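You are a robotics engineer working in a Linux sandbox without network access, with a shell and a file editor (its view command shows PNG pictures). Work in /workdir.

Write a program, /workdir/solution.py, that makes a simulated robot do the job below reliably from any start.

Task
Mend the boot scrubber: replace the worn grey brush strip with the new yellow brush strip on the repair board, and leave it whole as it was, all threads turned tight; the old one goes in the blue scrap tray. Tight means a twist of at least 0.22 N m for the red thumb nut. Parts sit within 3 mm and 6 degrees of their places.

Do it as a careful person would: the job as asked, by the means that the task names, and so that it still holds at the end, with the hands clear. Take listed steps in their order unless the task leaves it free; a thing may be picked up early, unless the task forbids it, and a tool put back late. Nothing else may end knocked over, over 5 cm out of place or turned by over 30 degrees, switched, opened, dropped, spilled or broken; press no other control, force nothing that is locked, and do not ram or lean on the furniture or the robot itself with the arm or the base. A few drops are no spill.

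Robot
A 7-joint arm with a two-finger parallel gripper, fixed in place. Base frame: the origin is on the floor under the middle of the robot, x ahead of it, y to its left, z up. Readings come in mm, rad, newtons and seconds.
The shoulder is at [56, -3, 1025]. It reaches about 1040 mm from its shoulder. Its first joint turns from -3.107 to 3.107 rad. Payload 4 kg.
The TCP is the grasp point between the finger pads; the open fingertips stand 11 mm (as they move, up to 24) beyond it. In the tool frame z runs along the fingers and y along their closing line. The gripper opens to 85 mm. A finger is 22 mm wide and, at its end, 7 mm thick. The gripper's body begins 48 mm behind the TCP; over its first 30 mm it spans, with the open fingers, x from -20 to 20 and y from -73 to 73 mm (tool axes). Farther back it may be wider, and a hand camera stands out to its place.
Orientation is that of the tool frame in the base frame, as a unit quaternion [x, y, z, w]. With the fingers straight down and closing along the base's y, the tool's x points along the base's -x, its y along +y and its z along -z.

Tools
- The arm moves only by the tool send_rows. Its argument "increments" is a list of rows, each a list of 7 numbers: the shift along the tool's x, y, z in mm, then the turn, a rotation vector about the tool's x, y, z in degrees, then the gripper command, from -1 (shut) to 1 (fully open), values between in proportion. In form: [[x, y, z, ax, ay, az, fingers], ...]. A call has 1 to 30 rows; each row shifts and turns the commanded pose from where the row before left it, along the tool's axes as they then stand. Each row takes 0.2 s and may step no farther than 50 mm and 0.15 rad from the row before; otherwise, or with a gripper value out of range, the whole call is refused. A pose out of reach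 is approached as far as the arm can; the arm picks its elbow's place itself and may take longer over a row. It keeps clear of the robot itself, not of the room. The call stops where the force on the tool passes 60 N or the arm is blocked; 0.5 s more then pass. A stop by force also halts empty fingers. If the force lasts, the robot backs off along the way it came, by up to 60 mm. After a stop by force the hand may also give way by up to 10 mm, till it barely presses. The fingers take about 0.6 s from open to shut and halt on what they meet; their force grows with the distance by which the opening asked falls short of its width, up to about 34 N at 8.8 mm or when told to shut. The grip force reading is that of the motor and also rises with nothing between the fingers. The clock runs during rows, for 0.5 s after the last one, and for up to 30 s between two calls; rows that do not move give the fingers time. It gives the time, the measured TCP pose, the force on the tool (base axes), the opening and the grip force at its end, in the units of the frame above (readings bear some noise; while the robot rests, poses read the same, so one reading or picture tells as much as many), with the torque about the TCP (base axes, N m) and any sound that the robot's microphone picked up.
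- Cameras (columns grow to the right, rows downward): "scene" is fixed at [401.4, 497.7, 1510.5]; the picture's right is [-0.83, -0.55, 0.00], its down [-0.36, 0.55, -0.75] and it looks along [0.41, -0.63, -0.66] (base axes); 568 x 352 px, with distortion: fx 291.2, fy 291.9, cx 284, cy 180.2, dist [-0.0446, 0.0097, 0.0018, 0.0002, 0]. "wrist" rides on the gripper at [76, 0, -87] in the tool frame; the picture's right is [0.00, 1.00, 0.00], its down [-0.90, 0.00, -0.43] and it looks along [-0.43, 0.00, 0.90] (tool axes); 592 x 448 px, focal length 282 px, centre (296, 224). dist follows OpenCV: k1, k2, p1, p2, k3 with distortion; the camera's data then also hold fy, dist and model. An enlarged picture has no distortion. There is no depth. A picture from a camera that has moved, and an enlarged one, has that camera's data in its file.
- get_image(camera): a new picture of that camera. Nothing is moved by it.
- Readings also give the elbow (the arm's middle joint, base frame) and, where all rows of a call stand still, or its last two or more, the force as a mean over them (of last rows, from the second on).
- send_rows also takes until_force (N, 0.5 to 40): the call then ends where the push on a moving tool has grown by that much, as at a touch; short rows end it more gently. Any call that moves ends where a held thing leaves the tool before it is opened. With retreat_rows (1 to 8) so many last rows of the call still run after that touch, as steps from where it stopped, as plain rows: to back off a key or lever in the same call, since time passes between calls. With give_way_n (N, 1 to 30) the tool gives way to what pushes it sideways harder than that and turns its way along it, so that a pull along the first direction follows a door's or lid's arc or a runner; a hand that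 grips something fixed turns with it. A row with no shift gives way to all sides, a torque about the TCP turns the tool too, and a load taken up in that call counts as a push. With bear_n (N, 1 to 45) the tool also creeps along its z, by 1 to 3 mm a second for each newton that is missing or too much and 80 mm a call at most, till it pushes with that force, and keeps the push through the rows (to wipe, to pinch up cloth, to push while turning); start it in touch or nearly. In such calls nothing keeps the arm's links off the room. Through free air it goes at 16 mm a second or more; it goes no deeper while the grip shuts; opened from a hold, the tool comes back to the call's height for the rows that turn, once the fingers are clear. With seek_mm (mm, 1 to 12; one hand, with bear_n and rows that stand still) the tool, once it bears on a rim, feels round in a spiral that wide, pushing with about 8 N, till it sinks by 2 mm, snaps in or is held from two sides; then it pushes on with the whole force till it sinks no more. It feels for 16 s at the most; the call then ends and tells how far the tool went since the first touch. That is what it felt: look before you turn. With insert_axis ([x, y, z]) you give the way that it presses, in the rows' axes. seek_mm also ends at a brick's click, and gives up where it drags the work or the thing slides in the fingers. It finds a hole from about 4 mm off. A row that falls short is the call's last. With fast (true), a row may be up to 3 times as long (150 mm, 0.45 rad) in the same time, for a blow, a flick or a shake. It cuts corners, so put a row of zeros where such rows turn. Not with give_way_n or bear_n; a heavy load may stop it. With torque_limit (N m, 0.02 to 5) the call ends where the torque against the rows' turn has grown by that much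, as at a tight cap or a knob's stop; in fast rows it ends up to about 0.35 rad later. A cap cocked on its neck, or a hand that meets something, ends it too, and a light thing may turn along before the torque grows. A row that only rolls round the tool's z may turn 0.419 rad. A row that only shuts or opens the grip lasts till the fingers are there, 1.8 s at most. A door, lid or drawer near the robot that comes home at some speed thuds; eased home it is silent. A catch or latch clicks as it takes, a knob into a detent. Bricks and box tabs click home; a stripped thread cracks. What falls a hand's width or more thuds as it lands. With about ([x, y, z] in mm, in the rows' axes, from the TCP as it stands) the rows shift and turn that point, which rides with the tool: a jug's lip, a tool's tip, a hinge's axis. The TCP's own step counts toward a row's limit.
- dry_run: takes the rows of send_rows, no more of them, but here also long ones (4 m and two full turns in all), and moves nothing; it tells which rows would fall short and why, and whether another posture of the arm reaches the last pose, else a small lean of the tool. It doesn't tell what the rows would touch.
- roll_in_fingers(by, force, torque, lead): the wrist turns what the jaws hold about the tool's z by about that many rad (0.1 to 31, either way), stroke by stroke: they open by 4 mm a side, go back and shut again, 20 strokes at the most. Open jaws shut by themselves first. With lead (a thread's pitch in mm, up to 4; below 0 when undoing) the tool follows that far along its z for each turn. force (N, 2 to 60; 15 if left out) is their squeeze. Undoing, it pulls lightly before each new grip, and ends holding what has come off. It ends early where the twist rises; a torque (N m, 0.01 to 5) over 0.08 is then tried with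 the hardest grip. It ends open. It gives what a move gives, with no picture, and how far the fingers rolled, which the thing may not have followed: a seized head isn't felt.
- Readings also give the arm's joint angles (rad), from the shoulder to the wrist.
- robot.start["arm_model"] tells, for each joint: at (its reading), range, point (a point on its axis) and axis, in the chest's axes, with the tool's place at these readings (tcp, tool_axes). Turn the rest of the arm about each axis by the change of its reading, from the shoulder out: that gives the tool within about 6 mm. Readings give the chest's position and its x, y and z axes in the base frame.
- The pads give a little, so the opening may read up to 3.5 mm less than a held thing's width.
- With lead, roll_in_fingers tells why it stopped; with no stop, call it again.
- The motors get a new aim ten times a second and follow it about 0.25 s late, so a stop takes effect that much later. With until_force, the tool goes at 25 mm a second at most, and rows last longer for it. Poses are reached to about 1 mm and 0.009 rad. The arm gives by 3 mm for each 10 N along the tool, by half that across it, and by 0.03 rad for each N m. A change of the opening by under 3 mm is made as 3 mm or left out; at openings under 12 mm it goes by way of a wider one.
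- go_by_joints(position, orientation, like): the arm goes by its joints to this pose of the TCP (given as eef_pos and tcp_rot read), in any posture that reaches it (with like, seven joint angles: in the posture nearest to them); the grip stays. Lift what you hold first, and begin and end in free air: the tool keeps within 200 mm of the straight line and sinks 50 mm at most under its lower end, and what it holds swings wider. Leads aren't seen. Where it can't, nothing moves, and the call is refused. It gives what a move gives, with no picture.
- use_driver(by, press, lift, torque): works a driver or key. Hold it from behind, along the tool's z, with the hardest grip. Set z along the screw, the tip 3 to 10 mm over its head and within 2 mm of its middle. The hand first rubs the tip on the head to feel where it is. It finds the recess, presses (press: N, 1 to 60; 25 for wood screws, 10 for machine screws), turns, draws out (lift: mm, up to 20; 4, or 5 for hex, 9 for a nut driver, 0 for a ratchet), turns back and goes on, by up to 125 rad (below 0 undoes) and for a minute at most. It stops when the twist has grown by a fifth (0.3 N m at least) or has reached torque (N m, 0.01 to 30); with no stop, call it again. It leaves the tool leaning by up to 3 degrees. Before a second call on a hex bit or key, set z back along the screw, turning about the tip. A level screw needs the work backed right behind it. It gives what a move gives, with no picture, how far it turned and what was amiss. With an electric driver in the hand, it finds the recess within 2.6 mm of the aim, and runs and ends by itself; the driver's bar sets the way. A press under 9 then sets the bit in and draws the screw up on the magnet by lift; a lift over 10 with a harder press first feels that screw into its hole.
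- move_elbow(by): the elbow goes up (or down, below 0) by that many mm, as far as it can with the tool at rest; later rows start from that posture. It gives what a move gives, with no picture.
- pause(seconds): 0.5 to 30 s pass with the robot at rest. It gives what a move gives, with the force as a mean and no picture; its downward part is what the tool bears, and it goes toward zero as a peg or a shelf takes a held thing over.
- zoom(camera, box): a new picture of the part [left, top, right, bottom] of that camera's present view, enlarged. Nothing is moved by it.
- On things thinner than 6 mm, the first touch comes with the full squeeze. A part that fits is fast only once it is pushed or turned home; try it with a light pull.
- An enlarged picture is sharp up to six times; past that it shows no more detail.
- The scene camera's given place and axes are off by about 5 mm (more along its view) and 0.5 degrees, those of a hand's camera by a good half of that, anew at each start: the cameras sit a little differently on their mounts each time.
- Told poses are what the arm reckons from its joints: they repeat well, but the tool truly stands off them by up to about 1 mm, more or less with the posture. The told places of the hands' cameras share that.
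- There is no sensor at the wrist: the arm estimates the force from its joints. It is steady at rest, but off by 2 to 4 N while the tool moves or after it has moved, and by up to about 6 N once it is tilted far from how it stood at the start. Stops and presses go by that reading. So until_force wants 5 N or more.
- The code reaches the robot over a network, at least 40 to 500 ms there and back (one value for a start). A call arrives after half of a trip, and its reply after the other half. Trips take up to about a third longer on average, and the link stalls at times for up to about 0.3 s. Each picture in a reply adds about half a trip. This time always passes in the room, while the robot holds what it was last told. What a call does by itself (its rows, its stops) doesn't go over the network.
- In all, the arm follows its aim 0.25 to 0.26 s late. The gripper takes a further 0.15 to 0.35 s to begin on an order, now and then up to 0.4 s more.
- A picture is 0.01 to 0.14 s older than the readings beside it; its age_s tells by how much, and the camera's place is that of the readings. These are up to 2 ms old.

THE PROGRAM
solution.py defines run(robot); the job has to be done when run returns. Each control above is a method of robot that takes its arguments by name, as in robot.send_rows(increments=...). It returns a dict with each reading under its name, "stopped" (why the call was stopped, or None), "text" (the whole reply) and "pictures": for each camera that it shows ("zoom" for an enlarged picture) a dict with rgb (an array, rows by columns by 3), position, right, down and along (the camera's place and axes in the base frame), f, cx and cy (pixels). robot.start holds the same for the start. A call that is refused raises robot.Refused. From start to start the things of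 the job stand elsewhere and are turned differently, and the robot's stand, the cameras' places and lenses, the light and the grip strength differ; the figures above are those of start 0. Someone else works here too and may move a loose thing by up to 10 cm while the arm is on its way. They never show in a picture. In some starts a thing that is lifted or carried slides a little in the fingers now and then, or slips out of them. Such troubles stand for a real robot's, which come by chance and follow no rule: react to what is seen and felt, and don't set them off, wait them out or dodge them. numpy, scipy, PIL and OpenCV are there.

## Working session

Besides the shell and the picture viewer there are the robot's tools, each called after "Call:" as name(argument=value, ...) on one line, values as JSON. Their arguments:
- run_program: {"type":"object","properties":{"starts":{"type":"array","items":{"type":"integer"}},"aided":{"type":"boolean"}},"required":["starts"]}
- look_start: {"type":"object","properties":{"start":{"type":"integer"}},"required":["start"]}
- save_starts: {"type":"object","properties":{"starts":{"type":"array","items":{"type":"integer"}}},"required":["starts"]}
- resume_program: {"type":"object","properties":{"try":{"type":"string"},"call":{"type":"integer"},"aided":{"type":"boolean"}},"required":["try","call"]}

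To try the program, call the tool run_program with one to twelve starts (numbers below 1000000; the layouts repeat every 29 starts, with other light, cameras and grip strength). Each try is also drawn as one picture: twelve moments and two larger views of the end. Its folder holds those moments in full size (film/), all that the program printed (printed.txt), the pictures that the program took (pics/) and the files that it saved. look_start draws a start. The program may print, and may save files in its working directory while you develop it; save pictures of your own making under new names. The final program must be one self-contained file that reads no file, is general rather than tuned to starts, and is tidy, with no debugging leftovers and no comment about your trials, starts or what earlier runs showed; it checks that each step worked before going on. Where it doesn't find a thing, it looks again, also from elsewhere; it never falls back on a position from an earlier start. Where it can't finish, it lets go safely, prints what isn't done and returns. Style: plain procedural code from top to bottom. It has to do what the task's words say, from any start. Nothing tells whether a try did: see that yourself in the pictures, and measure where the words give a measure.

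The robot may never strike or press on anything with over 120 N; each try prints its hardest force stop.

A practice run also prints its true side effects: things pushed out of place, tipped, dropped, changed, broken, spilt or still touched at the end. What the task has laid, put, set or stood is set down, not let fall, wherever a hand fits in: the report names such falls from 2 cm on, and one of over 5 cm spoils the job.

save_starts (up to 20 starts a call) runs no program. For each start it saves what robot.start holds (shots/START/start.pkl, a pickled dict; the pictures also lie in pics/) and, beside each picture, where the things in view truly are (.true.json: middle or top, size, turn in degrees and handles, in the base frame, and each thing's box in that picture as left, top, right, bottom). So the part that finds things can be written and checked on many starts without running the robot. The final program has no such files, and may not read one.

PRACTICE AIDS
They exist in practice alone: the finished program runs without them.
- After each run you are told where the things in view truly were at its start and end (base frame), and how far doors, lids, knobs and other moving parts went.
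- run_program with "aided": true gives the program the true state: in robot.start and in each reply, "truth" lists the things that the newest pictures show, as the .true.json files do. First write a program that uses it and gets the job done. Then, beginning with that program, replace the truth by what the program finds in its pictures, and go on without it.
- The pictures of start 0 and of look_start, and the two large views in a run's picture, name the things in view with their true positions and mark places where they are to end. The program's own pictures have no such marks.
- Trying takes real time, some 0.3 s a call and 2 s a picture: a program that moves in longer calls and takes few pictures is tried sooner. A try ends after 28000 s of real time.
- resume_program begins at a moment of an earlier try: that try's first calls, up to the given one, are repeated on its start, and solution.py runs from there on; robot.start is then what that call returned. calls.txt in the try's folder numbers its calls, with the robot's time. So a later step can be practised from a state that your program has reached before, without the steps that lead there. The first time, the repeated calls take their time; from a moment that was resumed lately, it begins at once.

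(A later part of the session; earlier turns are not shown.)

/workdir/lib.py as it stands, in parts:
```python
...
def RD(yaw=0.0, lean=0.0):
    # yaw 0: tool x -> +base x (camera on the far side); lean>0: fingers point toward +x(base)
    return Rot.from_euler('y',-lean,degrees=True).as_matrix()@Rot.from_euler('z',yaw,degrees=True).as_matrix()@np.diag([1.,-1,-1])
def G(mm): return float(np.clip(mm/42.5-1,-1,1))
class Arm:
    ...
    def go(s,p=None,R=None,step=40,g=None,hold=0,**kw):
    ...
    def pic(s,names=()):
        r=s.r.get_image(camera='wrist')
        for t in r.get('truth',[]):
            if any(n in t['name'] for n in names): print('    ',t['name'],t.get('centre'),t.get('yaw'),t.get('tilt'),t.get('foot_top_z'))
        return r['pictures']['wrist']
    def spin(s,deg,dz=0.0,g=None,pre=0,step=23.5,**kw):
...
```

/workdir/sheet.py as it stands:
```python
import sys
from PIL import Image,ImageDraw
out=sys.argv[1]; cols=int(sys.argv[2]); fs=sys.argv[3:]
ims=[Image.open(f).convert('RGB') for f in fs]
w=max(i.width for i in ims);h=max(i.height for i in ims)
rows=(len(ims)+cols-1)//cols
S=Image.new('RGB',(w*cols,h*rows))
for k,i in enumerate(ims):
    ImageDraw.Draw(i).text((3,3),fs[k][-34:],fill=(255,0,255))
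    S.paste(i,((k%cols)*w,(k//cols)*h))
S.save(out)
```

Call:
run_program(starts=[0], aided=true)

```text
start 0: the program ran to its end; ended at 139 s after 62 calls; force stops 0; side effects: bs nut1 is still touched; picture: runs/008_start0/film.png
truly, at the start (base frame, mm): yellow brush strip middle [569.0, -190.0, 786.0], turned -90.0 degrees; yellow brush strip middle [625.0, -15.0, 778.0], turned 0.0 degrees; yellow brush strip middle [677.0, -190.0, 786.0], turned -90.0 degrees; yellow brush strip middle [731.0, -190.0, 786.0], turned -90.0 degrees; black side brush middle [650.0, -105.0, 821.0], turned -90.0 degrees; black side brush middle [650.0, -275.0, 821.0], turned 90.0 degrees; red thumb nut middle [650.0, -95.0, 865.0], turned -90.0 degrees; red thumb nut middle [650.0, -285.0, 865.0], turned -90.0 degrees; worn grey brush strip middle [623.0, -190.0, 785.0], turned -90.0 degrees; scrap tray top [625.0, 88.0, 763.0], turned -90.0 degrees
truly, at the end (base frame, mm): yellow brush strip middle [569.0, -190.0, 786.0], turned -90.0 degrees; yellow brush strip middle [625.0, -15.0, 778.0], turned 0.0 degrees; yellow brush strip middle [677.0, -190.0, 786.0], turned -90.0 degrees; yellow brush strip middle [731.0, -190.0, 786.0], turned -90.0 degrees; black side brush middle [650.0, -106.0, 821.0], turned -90.0 degrees; black side brush middle [650.0, -275.0, 821.0], turned 90.0 degrees; red thumb nut middle [650.0, -95.0, 865.0], turned -90.0 degrees; red thumb nut middle [649.0, -286.0, 879.0], turned -32.0 degrees; worn grey brush strip middle [623.0, -190.0, 785.0], turned -90.0 degrees; scrap tray top [625.0, 88.0, 763.0], turned -90.0 degrees; boot scrubber frame middle [650.0, -190.0, 813.0], turned -90.0 degrees; repair board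 middle [625.0, -190.0, 754.0], turned -90.0 degrees; boot scrubber leaflet middle [941.0, -159.0, 883.0], turned -89.0 degrees; blue scrap tray middle [625.0, 88.0, 774.0], turned -90.0 degrees; beige rag middle [592.0, -669.0, 767.0], its own corners [[603.0, -675.0, 753.0], [675.0, -716.0, 753.0], [525.0, -771.0, 757.0], [520.0, -629.0, 753.0]], 38% lying open
4.1 33.5 ['mean force: [-0.74, -2.66, -1.33]']
spin -300.0 t 115.4 pos [650.0, -285.2, 888.7] q [0.024, 1.0, 0.002, 0.002] F [2.7, 0.5, -4.2] T [0.08, 0.03, -0.13] open 34.1 33.9 []
      j7 3.063
go [ 650.  -285.   893.8] t 116.7 pos [650.0, -285.2, 888.7] q [0.025, 1.0, 0.002, 0.001] F [0.0, 0.3, -1.5] T [0.09, 0.06, -0.12] open 34.1 33.5 ["stopped in row 3: the force on the tool changed by as much as was asked; the commanded pose now lies on the row's line, as far along as the tool got"]
     red thumb nut [650.0, -95.0, 865.0] -90.0 0 [857.0, 874.0]
     red thumb nut [650.0, -285.0, 871.0] -152.0 0 [863.0, 880.0]
     boot scrubber frame [650.0, -190.0, 813.0] -90.0 0 [759.0, 866.0]
go [ 650.  -285.   888.8] t 117.6 pos [650.0, -285.2, 888.7] q [0.025, 1.0, 0.002, 0.001] F [-0.2, -0.1, -1.5] T [0.09, 0.05, -0.1] open 34.1 33.2 []
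go [ 650.  -285.   888.8] t 118.7 pos [650.1, -285.3, 888.9] q [0.025, 1.0, 0.002, 0.001] F [0.8, -0.2, -1.2] T [0.01, 0.1, -0.1] open 46.3 0.0 ['mean force: [0.51, -0.28, -1.67]']
spin 300.0 t 124.1 pos [649.9, -285.2, 888.8] q [-0.475, 0.88, -0.001, 0.002] F [0.8, -1.0, -1.0] T [0.14, 0.16, -0.13] open 46.3 0.1 []
      j7 -1.37
go [ 650.  -285.   888.8] t 125.8 pos [649.9, -285.4, 889.1] q [-0.476, 0.879, -0.001, 0.002] F [1.3, -1.2, -1.0] T [0.1, 0.13, -0.09] open 34.1 33.5 ['mean force: [1.07, -1.09, -1.07]']
spin -300.0 t 131.2 pos [649.9, -285.5, 890.5] q [0.025, 1.0, 0.0, 0.002] F [0.7, 0.2, 0.1] T [-0.02, 0.12, -0.04] open 34.1 33.9 []
      j7 3.06
go [ 650.  -285.   894.6] t 132.3 pos [649.5, -284.8, 895.2] q [0.027, 1.0, -0.001, 0.003] F [1.1, -1.4, 0.0] T [0.15, 0.17, -0.01] open 34.1 33.6 []
     red thumb nut [650.0, -95.0, 865.0] -90.0 0 [857.0, 874.0]
     red thumb nut [650.0, -285.0, 877.0] 148.0 1 [869.0, 886.0]
     boot scrubber frame [650.0, -190.0, 813.0] -90.0 0 [759.0, 866.0]
go [ 650.  -285.   919.6] t 133.2 pos [649.4, -285.8, 897.3] q [0.027, 1.0, -0.001, 0.002] F [0.4, -0.7, -0.2] T [0.06, 0.13, 0.01] open 34.1 33.7 ['out of reach, approached as far as the arm can: row 1 (row 1: joint 7 at its end (1 is at the shoulder); short by 7.0 mm and 0.0 rad)']
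go [ 650.  -285.   919.6] t 138.8 pos [649.0, -286.0, 897.2] q [1.0, -0.028, 0.0, -0.002] F [1.0, -0.8, -0.5] T [-0.01, 0.09, -0.07] open 34.1 33.7 []
     red thumb nut [650.0, -95.0, 865.0] -90.0 0 [857.0, 874.0]
     red thumb nut [649.0, -286.0, 879.0] -32.0 0 [871.0, 888.0]
     boot scrubber frame [650.0, -190.0, 813.0] -90.0 0 [759.0, 866.0]
```

```bash
cd /workdir; cut -c1-240 runs/008_start0/printed.txt | grep -v 'nut \[650.0, -95'
```

```text
home t 7.4 pos [549.7, -89.7, 1049.9] q [1.0, 0.0, 0.002, 0.0] F [-0.9, -0.6, 0.1] T [0.03, -0.07, 0.07] open 85.2 0.1 []
go [ 650. -285.  930.] t 9.4 pos [649.7, -285.2, 930.3] q [1.0, 0.0, -0.001, -0.002] F [-1.5, -1.2, 0.1] T [0.19, -0.17, -0.03] open 50.4 0.0 []
spin 120.0 t 11.9 pos [650.0, -285.1, 930.7] q [-0.499, 0.866, -0.002, -0.001] F [2.0, -2.4, -0.4] T [0.32, 0.27, -0.02] open 50.4 0.0 []
      j7 -1.374
go [ 650. -285.  883.] t 13.4 pos [649.5, -285.1, 882.8] q [-0.501, 0.866, -0.001, -0.001] F [1.5, -0.5, 1.9] T [-0.1, 0.19, -0.02] open 50.4 0.1 []
     red thumb nut [650.0, -285.0, 865.0] -90.0 0 [857.0, 874.0]
go [ 650. -285.  883.] t 15.4 pos [650.3, -284.9, 883.1] q [-0.501, 0.866, -0.001, -0.001] F [1.8, -0.5, 2.0] T [-0.08, 0.25, -0.02] open 34.1 33.8 ['mean force: [1.83, -0.35, 2.1]']
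spin -2.0 t 16.2 pos [650.3, -284.9, 883.1] q [-0.514, 0.858, -0.001, -0.002] F [1.9, -0.6, 1.9] T [-0.11, 0.29, 0.02] open 34.1 33.7 []
      j7 -1.312
spin -2.0 t 16.9 pos [650.3, -284.9, 883.1] q [-0.529, 0.848, -0.001, -0.002] F [2.4, -1.5, 2.0] T [0.03, 0.25, -0.02] open 34.1 33.9 []
      j7 -1.278
spin -2.0 t 17.7 pos [650.3, -284.9, 883.1] q [-0.544, 0.839, -0.001, -0.002] F [0.9, -1.2, 3.6] T [0.13, 0.11, -0.02] open 34.1 33.5 []
      j7 -1.246
spin -2.0 t 18.5 pos [650.3, -284.9, 883.1] q [-0.558, 0.83, -0.001, -0.002] F [2.1, -2.3, 2.3] T [0.28, 0.15, 0.03] open 34.1 33.6 []
      j7 -1.213
spin -2.0 t 19.2 pos [650.3, -284.9, 883.1] q [-0.574, 0.819, -0.001, -0.001] F [2.5, -1.8, 2.3] T [0.17, 0.16, 0.02] open 34.1 33.9 []
      j7 -1.176
spin -2.0 t 20.0 pos [650.3, -284.9, 883.1] q [-0.586, 0.81, -0.002, -0.002] F [2.3, -1.2, 2.6] T [0.24, 0.17, -0.05] open 34.1 33.6 []
      j7 -1.148
spin -2.0 t 20.8 pos [650.3, -284.9, 883.1] q [-0.6, 0.8, -0.001, -0.001] F [1.6, -0.9, 1.7] T [0.12, 0.14, -0.1] open 34.1 33.8 []
      j7 -1.117
spin -2.0 t 21.5 pos [650.3, -284.9, 883.1] q [-0.615, 0.788, -0.001, -0.001] F [2.1, -1.1, 1.1] T [0.12, 0.21, -0.09] open 34.1 34.3 []
      j7 -1.08
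spin -2.0 t 22.3 pos [650.3, -284.9, 883.1] q [-0.629, 0.777, -0.001, -0.001] F [2.2, -0.4, 0.2] T [-0.07, 0.22, -0.04] open 34.1 34.0 []
      j7 -1.047
spin -2.0 t 23.1 pos [650.3, -284.9, 883.1] q [-0.643, 0.766, -0.002, -0.002] F [2.1, -0.5, 0.1] T [-0.04, 0.31, 0.0] open 34.1 33.9 []
      j7 -1.014
     red thumb nut [650.0, -285.0, 865.0] -70.0 0 [857.0, 874.0]
spin -280.0 t 28.6 pos [650.0, -285.1, 883.6] q [0.024, 1.0, 0.001, 0.0] F [-2.0, 0.8, -4.0] T [0.04, -0.21, -0.01] open 34.1 34.1 ['out of reach, approached as far as the arm can: row 12 (row 12: joint 7 at its end (1 is at the shoulder); 
      j7 3.061
     red thumb nut [650.0, -285.0, 866.0] -153.0 0 [858.0, 875.0]
     boot scrubber frame [650.0, -190.0, 813.0] -90.0 0 [759.0, 866.0]
go [ 650.  -285.   883.8] t 29.9 pos [650.0, -285.2, 884.3] q [0.024, 1.0, 0.0, 0.001] F [-1.1, 0.4, -0.4] T [-0.11, -0.08, 0.0] open 46.3 0.2 ['mean force: [-1.5, 0.63, -2.44]']
spin 300.0 t 35.1 pos [649.9, -286.0, 884.7] q [-0.473, 0.881, -0.001, 0.002] F [0.9, -2.3, 0.4] T [0.27, 0.04, 0.06] open 46.3 0.1 []
      j7 -1.337
go [ 650.  -285.   883.8] t 37.0 pos [649.7, -285.8, 884.4] q [-0.476, 0.879, 0.0, 0.001] F [0.4, -2.5, 0.9] T [0.31, 0.09, 0.06] open 34.1 33.2 ['mean force: [0.48, -2.35, 0.91]']
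spin -300.0 t 42.3 pos [649.3, -285.2, 885.2] q [0.025, 1.0, 0.002, -0.001] F [0.8, 0.9, -2.8] T [0.34, 0.45, 0.01] open 34.1 33.3 []
      j7 3.065
go [ 650.  -285.   884.6] t 44.3 pos [649.3, -285.3, 885.3] q [0.024, 1.0, 0.002, -0.001] F [1.9, -3.8, -2.2] T [0.57, 0.31, -0.03] open 46.3 0.1 ['mean force: [2.21, -2.84, -2.63]']
spin 300.0 t 49.6 pos [649.7, -285.5, 885.8] q [-0.475, 0.88, -0.001, 0.002] F [2.1, -2.1, -0.8] T [0.32, 0.32, -0.04] open 46.8 0.0 []
      j7 -1.374
go [ 650.  -285.   884.6] t 51.2 pos [649.9, -285.5, 885.4] q [-0.476, 0.88, 0.0, 0.001] F [2.4, -2.0, -0.3] T [0.25, 0.37, -0.02] open 34.1 33.7 ['mean force: [2.35, -2.08, -0.37]']
spin -300.0 t 56.6 pos [649.7, -285.1, 886.2] q [0.024, 1.0, -0.001, 0.001] F [-2.4, 0.0, -5.1] T [0.38, 0.16, -0.12] open 34.1 33.5 []
      j7 3.061
go [ 650.  -285.   885.5] t 58.2 pos [649.8, -285.0, 886.5] q [0.023, 1.0, -0.001, 0.001] F [0.8, -2.9, -2.1] T [0.41, 0.2, -0.06] open 45.6 0.1 ['mean force: [0.69, -2.74, -2.4]']
spin 300.0 t 63.4 pos [650.3, -284.9, 886.7] q [-0.475, 0.88, -0.001, 0.001] F [1.5, -3.3, 1.4] T [0.51, 0.15, -0.06] open 45.6 0.1 []
      j7 -1.353
go [ 650.  -285.   885.5] t 65.0 pos [650.2, -285.0, 886.8] q [-0.476, 0.879, -0.001, 0.0] F [1.6, -3.3, 1.4] T [0.5, 0.17, -0.05] open 34.1 34.3 ['mean force: [1.5, -3.19, 1.42]']
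spin -300.0 t 70.2 pos [650.2, -285.2, 887.6] q [0.026, 1.0, 0.003, 0.001] F [-1.2, 0.3, -3.0] T [0.02, -0.23, -0.05] open 34.1 34.1 []
      j7 3.061
go [ 650.  -285.   886.3] t 71.2 pos [650.0, -285.8, 888.1] q [0.026, 1.0, 0.002, 0.001] F [-0.1, 0.1, 0.7] T [-0.02, -0.07, -0.04] open 45.6 0.1 ['mean force: [-0.59, -0.09, -0.82]']
spin 300.0 t 76.5 pos [649.9, -285.1, 887.5] q [-0.476, 0.88, 0.0, 0.001] F [1.1, -0.7, 0.8] T [0.17, 0.05, -0.06] open 46.1 0.1 []
      j7 -1.367
go [ 650.  -285.   886.3] t 78.1 pos [649.4, -286.3, 887.5] q [-0.476, 0.88, 0.0, 0.0] F [-0.6, -2.0, 1.0] T [0.1, 0.02, 0.03] open 34.1 34.1 ['mean force: [0.39, -1.33, 1.0]']
spin -300.0 t 83.5 pos [648.8, -285.2, 888.3] q [0.025, 1.0, 0.002, -0.001] F [-1.9, 3.4, -3.0] T [0.21, -0.02, -0.09] open 34.1 33.5 []
      j7 3.063
go [ 650.  -285.   892.1] t 85.0 pos [648.8, -285.3, 888.3] q [0.025, 1.0, 0.003, -0.001] F [0.4, 1.5, -0.3] T [0.02, -0.06, -0.03] open 34.1 34.0 ["stopped in row 3: the force on the tool changed by as much as was asked; the commanded pose
     red thumb nut [650.0, -285.0, 870.0] -31.0 0 [861.0, 878.0]
     boot scrubber frame [650.0, -190.0, 813.0] -90.0 0 [759.0, 866.0]
go [ 650.  -285.   887.1] t 85.8 pos [648.9, -285.3, 888.3] q [0.025, 1.0, 0.003, -0.002] F [-4.1, 2.4, 0.4] T [0.12, 0.05, -0.03] open 34.1 33.7 []
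go [ 650.  -285.   887.1] t 87.4 pos [648.9, -285.4, 888.4] q [0.025, 1.0, 0.003, -0.002] F [-0.1, -0.7, -0.3] T [0.03, -0.06, -0.05] open 46.1 0.0 ['mean force: [-0.15, -0.25, -0.54]']
spin 300.0 t 92.7 pos [650.4, -285.2, 886.8] q [-0.476, 0.879, 0.0, 0.001] F [0.5, -1.9, -0.6] T [0.26, 0.14, -0.04] open 46.1 0.1 []
      j7 -1.347
go [ 650.  -285.   887.1] t 94.6 pos [649.9, -285.2, 887.9] q [-0.477, 0.879, 0.0, 0.001] F [1.4, -2.2, 1.5] T [0.27, 0.2, -0.03] open 34.1 33.7 ['mean force: [0.78, -1.91, 0.17]']
spin -300.0 t 99.8 pos [649.8, -285.1, 888.6] q [0.027, 1.0, 0.002, 0.001] F [0.4, -1.3, -0.8] T [0.18, -0.08, 0.0] open 34.1 33.5 []
      j7 3.06
go [ 650. -285.  893.] t 101.2 pos [649.8, -285.1, 888.6] q [0.028, 1.0, 0.002, 0.001] F [0.0, -1.1, -2.7] T [0.19, -0.02, 0.0] open 34.1 34.1 ["stopped in row 3: the force on the tool changed by as much as was asked; the commanded pose now
     red thumb nut [650.0, -285.0, 870.0] -92.0 0 [862.0, 879.0]
     boot scrubber frame [650.0, -190.0, 813.0] -90.0 0 [759.0, 866.0]
go [ 650. -285.  888.] t 102.1 pos [649.8, -285.1, 888.6] q [0.028, 1.0, 0.002, 0.001] F [0.2, -1.8, 0.0] T [0.14, -0.07, 0.01] open 34.1 33.8 []
go [ 650. -285.  888.] t 103.2 pos [650.0, -285.3, 888.1] q [0.028, 1.0, 0.002, 0.001] F [0.4, -1.2, 0.8] T [0.07, -0.03, -0.03] open 45.6 0.0 ['mean force: [0.39, -1.4, 0.01]']
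spin 300.0 t 108.5 pos [650.2, -285.3, 887.6] q [-0.475, 0.88, -0.001, 0.0] F [-1.3, -2.7, -0.8] T [0.39, -0.16, -0.08] open 45.6 0.1 []
      j7 -1.361
go [ 650. -285.  888.] t 110.1 pos [650.2, -285.2, 888.2] q [-0.478, 0.878, -0.001, 0.0] F [-0.8, -2.6, -1.5] T [0.42, -0.11, -0.08] open 34.1 33.5 ['mean force: [-0.74, -2.66, -1.33]']
spin -300.0 t 115.4 pos [650.0, -285.2, 888.7] q [0.024, 1.0, 0.002, 0.002] F [2.7, 0.5, -4.2] T [0.08, 0.03, -0.13] open 34.1 33.9 []
      j7 3.063
go [ 650.  -285.   893.8] t 116.7 pos [650.0, -285.2, 888.7] q [0.025, 1.0, 0.002, 0.001] F [0.0, 0.3, -1.5] T [0.09, 0.06, -0.12] open 34.1 33.5 ["stopped in row 3: the force on the tool changed by as much as was asked; the commanded pose 
     red thumb nut [650.0, -285.0, 871.0] -152.0 0 [863.0, 880.0]
     boot scrubber frame [650.0, -190.0, 813.0] -90.0 0 [759.0, 866.0]
go [ 650.  -285.   888.8] t 117.6 pos [650.0, -285.2, 888.7] q [0.025, 1.0, 0.002, 0.001] F [-0.2, -0.1, -1.5] T [0.09, 0.05, -0.1] open 34.1 33.2 []
go [ 650.  -285.   888.8] t 118.7 pos [650.1, -285.3, 888.9] q [0.025, 1.0, 0.002, 0.001] F [0.8, -0.2, -1.2] T [0.01, 0.1, -0.1] open 46.3 0.0 ['mean force: [0.51, -0.28, -1.67]']
spin 300.0 t 124.1 pos [649.9, -285.2, 888.8] q [-0.475, 0.88, -0.001, 0.002] F [0.8, -1.0, -1.0] T [0.14, 0.16, -0.13] open 46.3 0.1 []
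      j7 -1.37
go [ 650.  -285.   888.8] t 125.8 pos [649.9, -285.4, 889.1] q [-0.476, 0.879, -0.001, 0.002] F [1.3, -1.2, -1.0] T [0.1, 0.13, -0.09] open 34.1 33.5 ['mean force: [1.07, -1.09, -1.07]']
spin -300.0 t 131.2 pos [649.9, -285.5, 890.5] q [0.025, 1.0, 0.0, 0.002] F [0.7, 0.2, 0.1] T [-0.02, 0.12, -0.04] open 34.1 33.9 []
      j7 3.06
go [ 650.  -285.   894.6] t 132.3 pos [649.5, -284.8, 895.2] q [0.027, 1.0, -0.001, 0.003] F [1.1, -1.4, 0.0] T [0.15, 0.17, -0.01] open 34.1 33.6 []
     red thumb nut [650.0, -285.0, 877.0] 148.0 1 [869.0, 886.0]
     boot scrubber frame [650.0, -190.0, 813.0] -90.0 0 [759.0, 866.0]
go [ 650.  -285.   919.6] t 133.2 pos [649.4, -285.8, 897.3] q [0.027, 1.0, -0.001, 0.002] F [0.4, -0.7, -0.2] T [0.06, 0.13, 0.01] open 34.1 33.7 ['out of reach, approached as far as the arm can: row 1 (row 1: joint 7 at its end (1 is at t
go [ 650.  -285.   919.6] t 138.8 pos [649.0, -286.0, 897.2] q [1.0, -0.028, 0.0, -0.002] F [1.0, -0.8, -0.5] T [-0.01, 0.09, -0.07] open 34.1 33.7 []
     red thumb nut [649.0, -286.0, 879.0] -32.0 0 [871.0, 888.0]
     boot scrubber frame [650.0, -190.0, 813.0] -90.0 0 [759.0, 866.0]
```

```bash
cd /workdir; tail -5 runs/008_start0/calls.txt; cat > solution.py <<'E'
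import sys; sys.path.insert(0,'/workdir')
from lib import *
def run(robot):
    a=Arm(robot)
    a.go([650,-285,930],RD())
    a.go([500,-330,930]); a.go([500,-330,795])
    a.go([500,-330,775],step=2,until_force=5)
    a.go(g=G(55))
    a.pic(['nut'])
    a.go([500,-330,930])
    a.go([650,-285,930],RD(0,12),g=G(46))
    a.pic(['black'])
    robot.zoom(camera='wrist',box=[246,200,346,280])
    a.go([650,-285,885])
    a.go([650,-285,850],step=2,until_force=6)
    a.pic(['black'])
    a.go(a.p+[0,0,2])
    a.go(g=-1,hold=1)
    a.pic(['black'])
    z=a.p[2]
    a.go(a.p+[0,0,95],step=5,until_force=15)
    a.pic(['black','frame'])
    robot.zoom(camera='scene',box=[300,130,400,200])
    a.go([600,-380,a.p[2]])
    a.go([600,-380,z-26+10])
    a.go([600,-380,z-26-10],step=2,until_force=6)
    a.pic(['black','frame'])
    a.go(g=G(46))
    a.go([600,-380,930])
    a.go([650,-285,900],RD(0,0),g=1)
    a.pic(['black','frame'])
    robot.zoom(camera='wrist',box=[246,240,346,320])
    a.go([690,-285,900],RD(0,-25),g=1)
    a.pic()
    robot.zoom(camera='wrist',box=[196,140,396,320])
E
```

```text
58 132.4 s get_image
59 133.2 s send_rows
60 138.8 s send_rows
61 138.8 s get_image
62 138.9 s zoom
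```

Call:
resume_program(try="runs/008_start0", call=60, aided=true)

```text
start 0: the program ran to its end; ended at 172 s after 31 calls; force stops 0; side effects: none; picture: runs/009_start0/film.png
truly, at the start (base frame, mm): yellow brush strip middle [569.0, -190.0, 786.0], turned -90.0 degrees; yellow brush strip middle [625.0, -15.0, 778.0], turned 0.0 degrees; yellow brush strip middle [677.0, -190.0, 786.0], turned -90.0 degrees; yellow brush strip middle [731.0, -190.0, 786.0], turned -90.0 degrees; black side brush middle [650.0, -105.0, 821.0], turned -90.0 degrees; black side brush middle [650.0, -275.0, 821.0], turned 90.0 degrees; red thumb nut middle [650.0, -95.0, 865.0], turned -90.0 degrees; red thumb nut middle [650.0, -285.0, 865.0], turned -90.0 degrees; worn grey brush strip middle [623.0, -190.0, 785.0], turned -90.0 degrees; scrap tray top [625.0, 88.0, 763.0], turned -90.0 degrees
truly, at the end (base frame, mm): yellow brush strip middle [569.0, -190.0, 786.0], turned -90.0 degrees; yellow brush strip middle [625.0, -15.0, 778.0], turned 0.0 degrees; yellow brush strip middle [677.0, -190.0, 786.0], turned -90.0 degrees; yellow brush strip middle [731.0, -190.0, 786.0], turned -90.0 degrees; black side brush middle [650.0, -106.0, 821.0], turned -90.0 degrees; black side brush middle [599.0, -370.0, 795.0], turned 90.0 degrees; red thumb nut middle [650.0, -95.0, 865.0], turned -90.0 degrees; red thumb nut middle [500.0, -330.0, 767.0], turned -29.0 degrees; worn grey brush strip middle [623.0, -190.0, 785.0], turned -90.0 degrees; scrap tray top [625.0, 88.0, 763.0], turned -90.0 degrees; boot scrubber frame middle [650.0, -190.0, 813.0], turned -90.0 degrees; repair board middle [625.0, -190.0, 754.0], turned -90.0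 degrees; boot scrubber leaflet middle [941.0, -159.0, 883.0], turned -89.0 degrees; black-bristled shoe brush middle [731.0, -630.0, 768.0], turned -108.0 degrees; blue scrap tray middle [625.0, 88.0, 774.0], turned -90.0 degrees; beige rag middle [592.0, -669.0, 767.0], its own corners [[603.0, -675.0, 753.0], [675.0, -716.0, 753.0], [525.0, -771.0, 757.0], [520.0, -629.0, 753.0]], 38% lying open
oe brush [731.0, -630.0, 768.0] -108.0 90 [750.0, 786.0]
go [ 650.  -285.   959.1] t 161.6 pos [649.4, -285.0, 959.5] q [0.995, -0.002, 0.104, 0.001] F [0.4, -2.4, -4.7] T [0.36, 0.07, 0.09] open 30.0 34.2 []
     black side brush [650.0, -106.0, 821.0] -90.0 0 [785.0, 857.0]
     black side brush [649.0, -275.0, 917.0] 90.0 0 [881.0, 953.0]
     boot scrubber frame [650.0, -190.0, 813.0] -90.0 0 [759.0, 866.0]
     black-bristled shoe brush [731.0, -630.0, 768.0] -108.0 90 [750.0, 786.0]
go [ 600.  -380.   959.1] t 162.9 pos [598.8, -379.8, 959.7] q [0.995, -0.001, 0.104, 0.0] F [-0.2, -0.2, -4.3] T [0.04, -0.09, 0.08] open 30.0 34.1 []
go [ 600.  -380.   848.1] t 164.1 pos [599.0, -379.9, 849.3] q [0.994, -0.001, 0.105, 0.002] F [-0.2, -2.6, -4.1] T [0.31, -0.01, 0.06] open 30.0 34.1 []
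go [ 600.  -380.   828.1] t 166.4 pos [599.3, -380.3, 837.8] q [0.995, -0.001, 0.104, 0.001] F [0.9, -2.5, -2.8] T [0.23, 0.19, 0.09] open 30.0 34.0 ["stopped in row 9: the force on the tool changed by as much as was asked; the commanded pose now lies on the row's line, as far along as the tool got"]
     black side brush [650.0, -106.0, 821.0] -90.0 0 [785.0, 857.0]
     black side brush [599.0, -370.0, 795.0] 90.0 0 [759.0, 831.0]
     boot scrubber frame [650.0, -190.0, 813.0] -90.0 0 [759.0, 866.0]
     black-bristled shoe brush [731.0, -630.0, 768.0] -108.0 90 [750.0, 786.0]
     left black boot [926.0, -647.0, 835.0] 1.0 0 [750.0, 920.0]
go [ 600.  -380.   837.8] t 167.7 pos [599.4, -380.3, 838.1] q [0.995, -0.002, 0.104, 0.002] F [1.1, -2.6, -0.2] T [0.27, 0.17, 0.08] open 45.6 0.0 ['mean force: [1.0, -2.47, -0.66]']
go [ 600. -380.  930.] t 168.8 pos [599.2, -379.2, 930.8] q [0.995, -0.001, 0.104, 0.001] F [-1.2, -1.8, -2.1] T [0.21, -0.32, 0.09] open 45.6 0.1 []
go [ 650. -285.  900.] t 170.0 pos [648.9, -285.3, 900.2] q [1.0, -0.002, 0.0, 0.002] F [0.6, -3.5, -0.3] T [0.42, 0.13, 0.03] open 85.2 0.0 []
     black side brush [650.0, -106.0, 821.0] -90.0 0 [785.0, 857.0]
     black side brush [599.0, -370.0, 795.0] 90.0 0 [759.0, 831.0]
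     boot scrubber frame [650.0, -190.0, 813.0] -90.0 0 [759.0, 866.0]
     black-bristled shoe brush [731.0, -630.0, 768.0] -108.0 90 [750.0, 786.0]
go [ 690. -285.  900.] t 171.8 pos [663.3, -284.7, 899.9] q [0.997, -0.001, -0.08, 0.003] F [0.4, -2.4, 1.1] T [0.24, 0.05, -0.12] open 85.2 0.0 ['out of reach, approached as far as the arm can: row 2 (row 2: joint 4 at its end (1 is at the shoulder); short by 5.0 mm and 0.052 rad)']
```

```bash
cd /workdir; cut -c1-200 runs/009_start0/printed.txt | grep -v bristled| head -24;  python3 sheet.py tmp/a.png 3 $(ls runs/009_start0/pics/*.png | tail -n 12)
```

```text
go [ 650. -285.  930.] t 139.5 pos [650.0, -284.1, 930.1] q [1.0, -0.003, 0.001, 0.001] F [0.3, -1.2, -0.2] T [0.15, 0.08, -0.04] open 34.1 33.8 []
go [ 500. -330.  930.] t 140.9 pos [499.8, -329.4, 930.2] q [1.0, -0.003, 0.002, 0.001] F [0.6, -2.1, -1.0] T [0.27, 0.12, 0.0] open 34.1 33.7 []
go [ 500. -330.  795.] t 142.3 pos [500.2, -329.6, 795.0] q [1.0, -0.003, 0.002, 0.002] F [1.7, -1.3, 0.6] T [0.12, 0.26, -0.04] open 34.1 34.2 []
go [ 500. -330.  775.] t 144.3 pos [500.2, -329.5, 785.6] q [1.0, -0.003, 0.001, 0.001] F [-0.6, -0.4, -0.1] T [0.03, -0.07, -0.02] open 34.1 34.5 ["stopped in row 8: the force on the tool changed by 
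go [ 500.  -330.   785.6] t 145.5 pos [500.3, -329.5, 785.6] q [1.0, -0.003, 0.001, 0.001] F [-0.3, -0.6, -0.5] T [0.02, -0.1, -0.04] open 55.7 0.1 ['mean force: [-0.34, -0.58, -0.46]']
     red thumb nut [650.0, -95.0, 865.0] -90.0 0 [857.0, 874.0]
     red thumb nut [500.0, -330.0, 767.0] -29.0 0 [759.0, 776.0]
go [ 500. -330.  930.] t 147.7 pos [499.4, -329.2, 928.7] q [1.0, -0.003, 0.001, 0.001] F [3.3, -0.4, -2.8] T [-0.08, 0.48, -0.04] open 55.7 0.1 []
go [ 650. -285.  930.] t 149.2 pos [649.9, -285.0, 928.7] q [0.995, -0.002, 0.104, 0.001] F [0.1, -0.5, -0.1] T [0.01, 0.02, -0.06] open 46.3 0.0 []
     black side brush [650.0, -106.0, 821.0] -90.0 0 [785.0, 857.0]
     black side brush [650.0, -275.0, 821.0] 90.0 0 [785.0, 857.0]
go [ 650. -285.  885.] t 150.4 pos [649.6, -285.2, 884.5] q [0.994, -0.002, 0.105, 0.001] F [-1.7, -0.4, -0.8] T [0.0, -0.32, -0.06] open 46.3 0.0 []
go [ 650. -285.  850.] t 154.0 pos [649.6, -285.0, 862.1] q [0.995, -0.002, 0.104, 0.0] F [1.5, -2.9, 0.9] T [0.33, 0.2, 0.11] open 46.8 0.0 ["stopped in row 15: the force on the tool changed by as mu
     black side brush [650.0, -106.0, 821.0] -90.0 0 [785.0, 857.0]
     black side brush [650.0, -275.0, 821.0] 90.0 0 [785.0, 857.0]
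go [ 650.  -285.   864.1] t 154.8 pos [650.3, -285.8, 863.9] q [0.995, -0.002, 0.104, 0.001] F [1.0, -2.0, -0.7] T [0.24, 0.12, 0.09] open 46.3 0.1 []
go [ 650.  -285.   864.1] t 156.4 pos [650.5, -285.3, 863.7] q [0.995, -0.001, 0.104, 0.002] F [1.3, -1.2, -0.6] T [0.12, 0.25, 0.1] open 30.0 34.1 ['mean force: [1.15, -1.53, -0.76]']
     black side brush [650.0, -106.0, 821.0] -90.0 0 [785.0, 857.0]
     black side brush [650.0, -275.0, 821.0] 90.0 0 [785.0, 857.0]
go [ 650.  -285.   959.1] t 161.6 pos [649.4, -285.0, 959.5] q [0.995, -0.002, 0.104, 0.001] F [0.4, -2.4, -4.7] T [0.36, 0.07, 0.09] open 30.0 34.2 []
     black side brush [650.0, -106.0, 821.0] -90.0 0 [785.0, 857.0]
     black side brush [649.0, -275.0, 917.0] 90.0 0 [881.0, 953.0]
     boot scrubber frame [650.0, -190.0, 813.0] -90.0 0 [759.0, 866.0]
go [ 600.  -380.   959.1] t 162.9 pos [598.8, -379.8, 959.7] q [0.995, -0.001, 0.104, 0.0] F [-0.2, -0.2, -4.3] T [0.04, -0.09, 0.08] open 30.0 34.1 []
```

View /workdir/tmp/a.png

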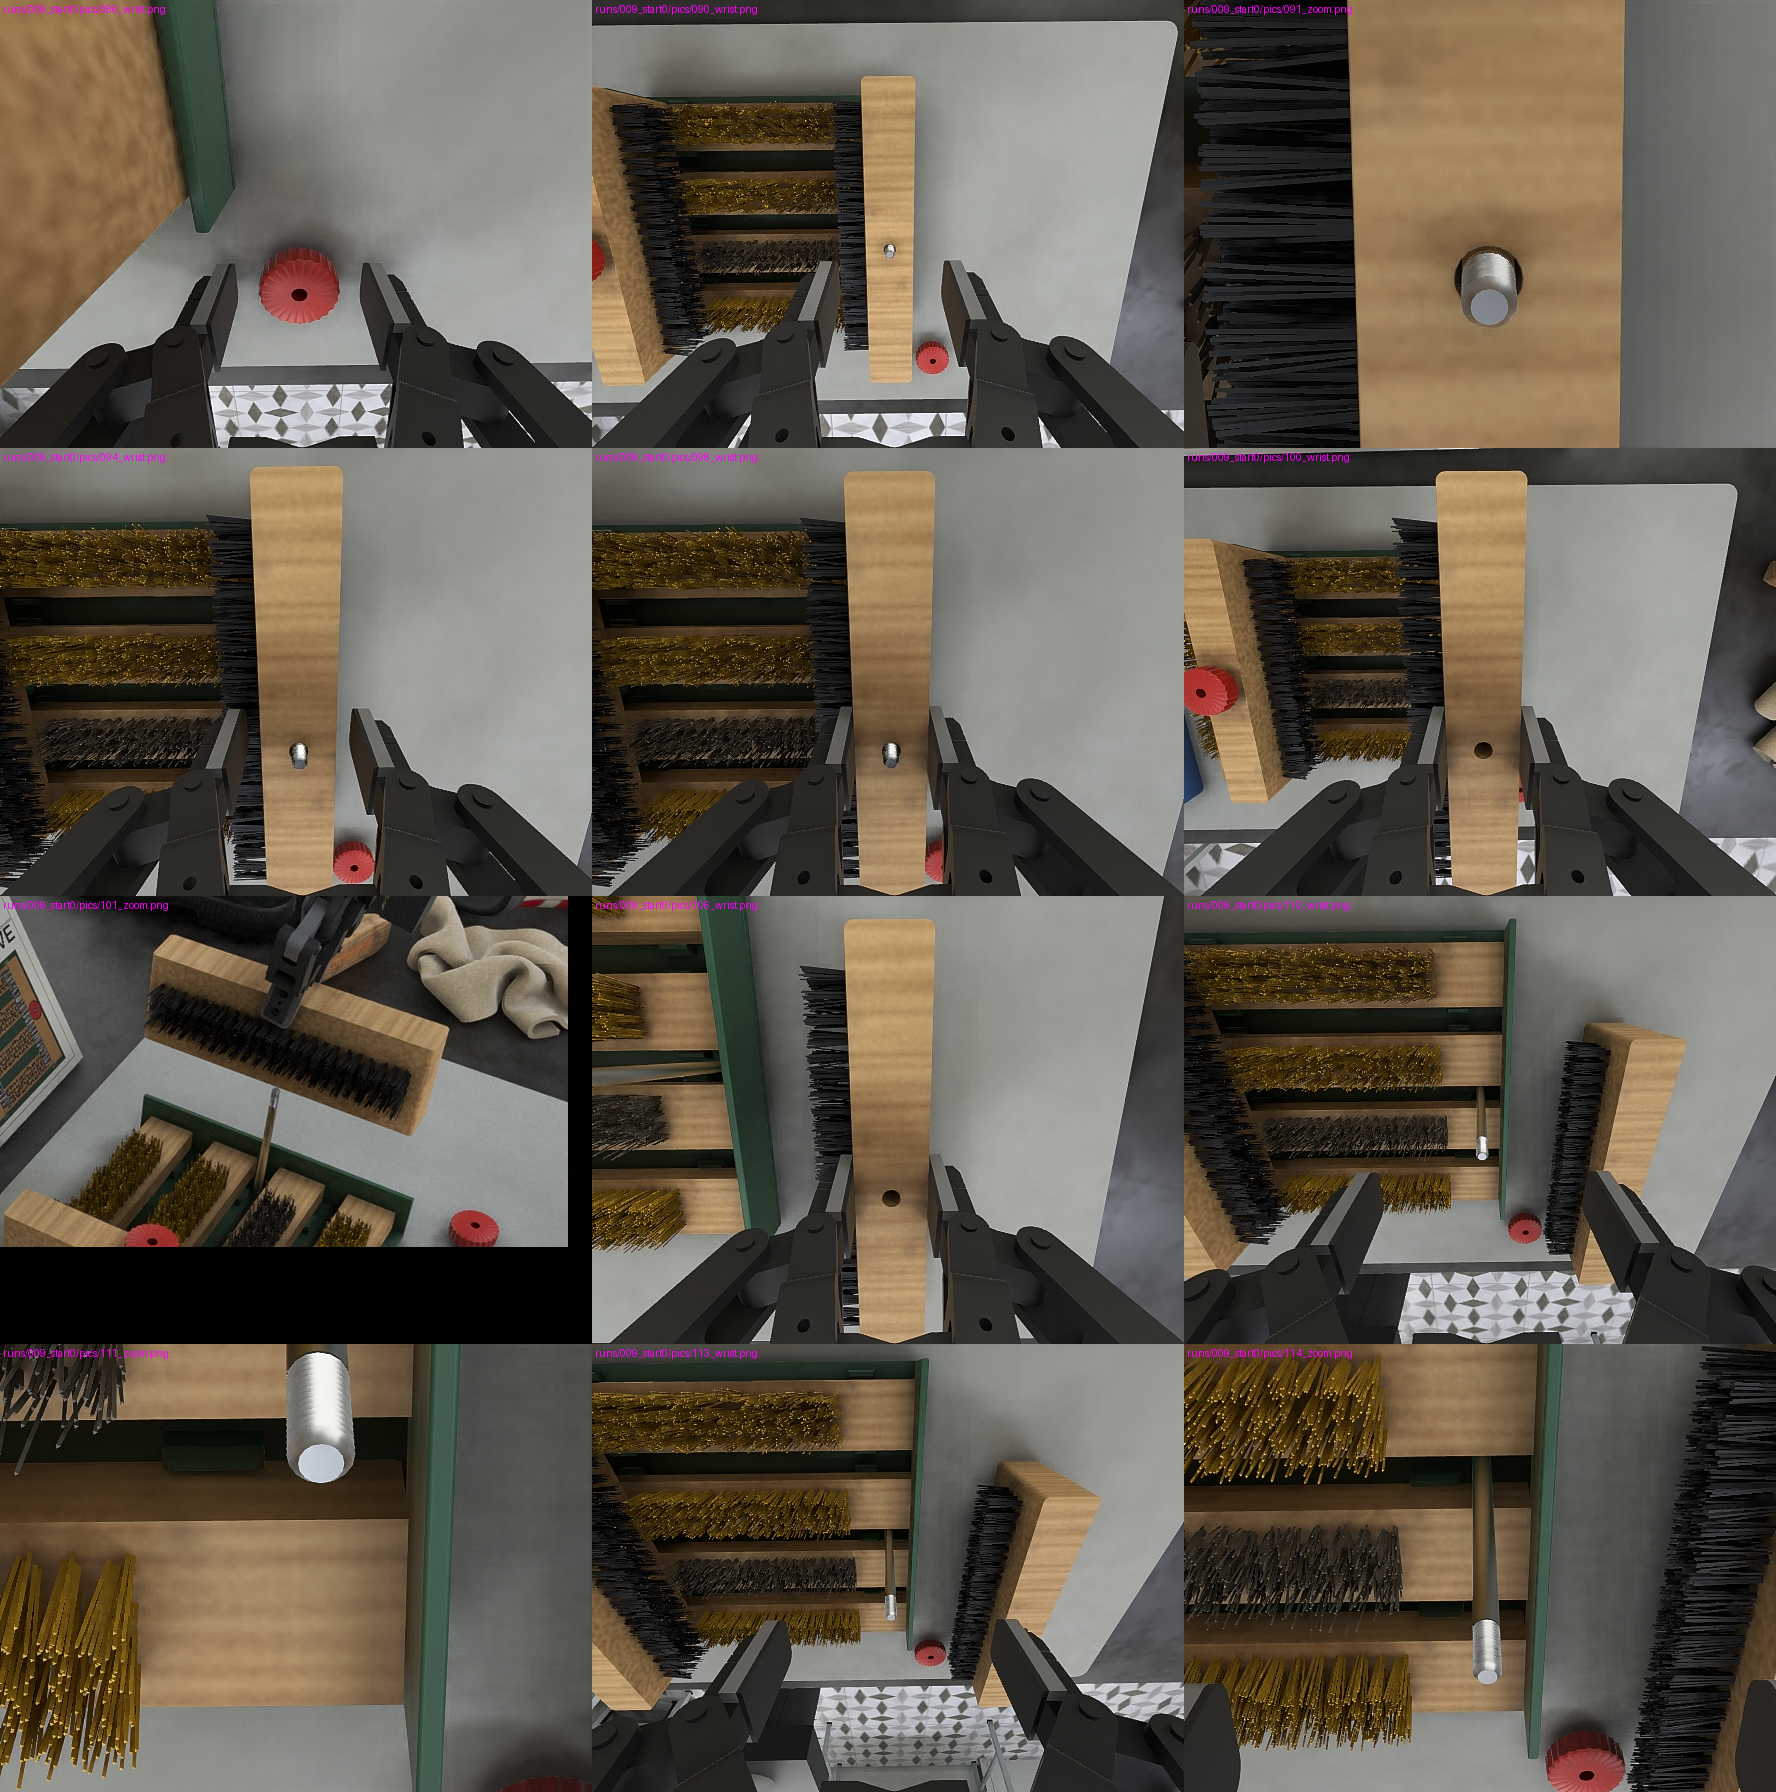

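```bash
cd /workdir; tail -8 runs/009_start0/calls.txt; cat > solution.py <<'E'
import sys; sys.path.insert(0,'/workdir')
from lib import *
def run(robot):
    a=Arm(robot)
    a.go([600,-380,930],RD(0,12),g=G(46))
    a.go([599.3,-380,840],step=15)
    a.go(g=-1,hold=1)
    a.go([599.3,-380,952])
    for dx,dy in ((3,0),(2,0),(1.5,0),(0,2),(0,1.5),(-1.5,0),(0,-1.5),(0,0)):
        a.go([650+dx,-285+dy,952],hold=1)
        a.go([650+dx,-285+dy,939],step=1.5,until_force=6)
        a.go([650+dx,-285+dy,952])
    a.go([650,-285,855],step=5,until_force=8)
    a.pic(['side','frame'])
    a.go(g=G(46))
    a.go([650,-285,930])
    a.go([500,-330,930],RD(-60))
    a.go([500,-330,785.5],step=20)
    a.go(g=-1,hold=1)
    a.go([500,-330,930])
    a.go([650,-285,930],RD(0))
    a.spin(-120)
    for dx,dy in ((3,0),(2,0),(1.5,0),(0,2),(0,1.5),(-1.5,0),(0,-1.5),(0,0)):
        a.go([650+dx,-285+dy,897],hold=1)
        a.go([650+dx,-285+dy,884],step=1.5,until_force=6)
        if dx or dy: a.go([650+dx,-285+dy,897])
    a.pic(['nut','frame'])
E
```

```text
84 167.7 s send_rows
85 168.8 s send_rows
86 170.0 s send_rows
87 170.1 s get_image
88 170.1 s zoom
89 171.8 s send_rows
90 171.8 s get_image
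91 171.9 s zoom
```

Call:
resume_program(try="runs/009_start0", call=84, aided=true)

```text
start 0: the program ran to its end; ended at 253 s after 62 calls; force stops 0; side effects: bs nut1 is still touched; picture: runs/010_start0/film.png
truly, at the start (base frame, mm): yellow brush strip middle [569.0, -190.0, 786.0], turned -90.0 degrees; yellow brush strip middle [625.0, -15.0, 778.0], turned 0.0 degrees; yellow brush strip middle [677.0, -190.0, 786.0], turned -90.0 degrees; yellow brush strip middle [731.0, -190.0, 786.0], turned -90.0 degrees; black side brush middle [650.0, -105.0, 821.0], turned -90.0 degrees; black side brush middle [650.0, -275.0, 821.0], turned 90.0 degrees; red thumb nut middle [650.0, -95.0, 865.0], turned -90.0 degrees; red thumb nut middle [650.0, -285.0, 865.0], turned -90.0 degrees; worn grey brush strip middle [623.0, -190.0, 785.0], turned -90.0 degrees; scrap tray top [625.0, 88.0, 763.0], turned -90.0 degrees
truly, at the end (base frame, mm): yellow brush strip middle [569.0, -190.0, 786.0], turned -90.0 degrees; yellow brush strip middle [625.0, -15.0, 778.0], turned 0.0 degrees; yellow brush strip middle [677.0, -190.0, 786.0], turned -90.0 degrees; yellow brush strip middle [731.0, -190.0, 786.0], turned -90.0 degrees; black side brush middle [650.0, -106.0, 821.0], turned -90.0 degrees; black side brush middle [651.0, -274.0, 821.0], turned 89.0 degrees; red thumb nut middle [650.0, -95.0, 865.0], turned -90.0 degrees; red thumb nut middle [650.0, -285.0, 871.0], turned 152.0 degrees; worn grey brush strip middle [623.0, -190.0, 785.0], turned -90.0 degrees; scrap tray top [625.0, 88.0, 763.0], turned -90.0 degrees; boot scrubber frame middle [650.0, -190.0, 813.0], turned -90.0 degrees; repair board middle [625.0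, -190.0, 754.0], turned -90.0 degrees; boot scrubber leaflet middle [941.0, -159.0, 883.0], turned -89.0 degrees; black-bristled shoe brush middle [731.0, -630.0, 768.0], turned -108.0 degrees; blue scrap tray middle [625.0, 88.0, 774.0], turned -90.0 degrees; beige rag middle [592.0, -669.0, 767.0], its own corners [[603.0, -675.0, 753.0], [675.0, -716.0, 753.0], [525.0, -771.0, 757.0], [520.0, -629.0, 753.0]], 38% lying open
 q [0.5, 0.866, 0.0, 0.0] F [2.0, -2.9, -1.9] T [0.36, 0.25, 0.06] open 34.1 33.8 []
go [ 650.  -283.5  897. ] t 239.8 pos [649.1, -283.0, 896.7] q [0.5, 0.866, 0.0, 0.0] F [2.0, -2.9, -1.6] T [0.38, 0.22, 0.07] open 34.1 33.8 []
go [ 650.  -283.5  884. ] t 242.0 pos [649.3, -284.1, 891.3] q [0.501, 0.865, -0.001, 0.0] F [1.7, -3.4, -0.6] T [0.37, 0.25, 0.13] open 34.1 33.8 ["stopped in row 8: the force on the tool changed by as much as was asked; the commanded pose now lies on the row's line, as far along as the tool got"]
go [ 650.  -283.5  897. ] t 242.8 pos [649.8, -282.4, 896.8] q [0.5, 0.866, 0.0, 0.001] F [1.5, -3.0, -1.2] T [0.52, 0.15, 0.07] open 34.1 34.0 []
go [ 648.5 -285.   897. ] t 243.7 pos [647.6, -284.4, 896.3] q [0.5, 0.866, 0.0, 0.0] F [2.2, -2.0, -1.7] T [0.37, 0.2, 0.11] open 34.1 33.5 []
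go [ 648.5 -285.   884. ] t 245.9 pos [649.2, -284.1, 891.1] q [0.5, 0.866, -0.001, 0.001] F [2.9, -1.4, 0.2] T [0.31, 0.05, 0.09] open 34.1 34.0 ["stopped in row 8: the force on the tool changed by as much as was asked; the commanded pose now lies on the row's line, as far along as the tool got"]
go [ 648.5 -285.   897. ] t 246.7 pos [648.1, -284.9, 896.2] q [0.5, 0.866, -0.001, 0.001] F [-0.5, -1.6, -0.2] T [0.22, -0.06, 0.07] open 34.1 33.9 []
go [ 650.  -286.5  897. ] t 247.6 pos [649.3, -286.0, 896.4] q [0.5, 0.866, 0.0, 0.0] F [1.2, -1.2, -0.1] T [0.22, 0.14, -0.01] open 34.1 34.3 []
go [ 650.  -286.5  884. ] t 249.4 pos [649.1, -285.8, 894.6] q [0.5, 0.866, 0.0, 0.0] F [0.3, -1.3, 0.6] T [0.24, 0.04, -0.01] open 34.1 33.7 ["stopped in row 6: the force on the tool changed by as much as was asked; the commanded pose now lies on the row's line, as far along as the tool got"]
go [ 650.  -286.5  897. ] t 250.1 pos [649.4, -285.5, 896.5] q [0.5, 0.866, 0.0, 0.0] F [-0.1, -1.5, -0.7] T [0.29, -0.08, -0.04] open 34.1 33.8 []
go [ 650. -285.  897.] t 251.1 pos [649.6, -284.3, 896.4] q [0.5, 0.866, 0.0, 0.0] F [-0.3, -2.8, -1.0] T [0.45, -0.14, -0.03] open 34.1 33.6 []
go [ 650. -285.  884.] t 253.2 pos [649.3, -284.0, 891.1] q [0.5, 0.866, 0.0, 0.0] F [-0.3, -2.6, 0.3] T [0.37, -0.16, -0.03] open 34.1 34.2 ["stopped in row 8: the force on the tool changed by as much as was asked; the commanded pose now lies on the row's line, as far along as the tool got"]
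     red thumb nut [650.0, -95.0, 865.0] -90.0 0 [857.0, 874.0]
     red thumb nut [650.0, -285.0, 871.0] 152.0 0 [863.0, 880.0]
     boot scrubber frame [650.0, -190.0, 813.0] -90.0 0 [759.0, 866.0]
```

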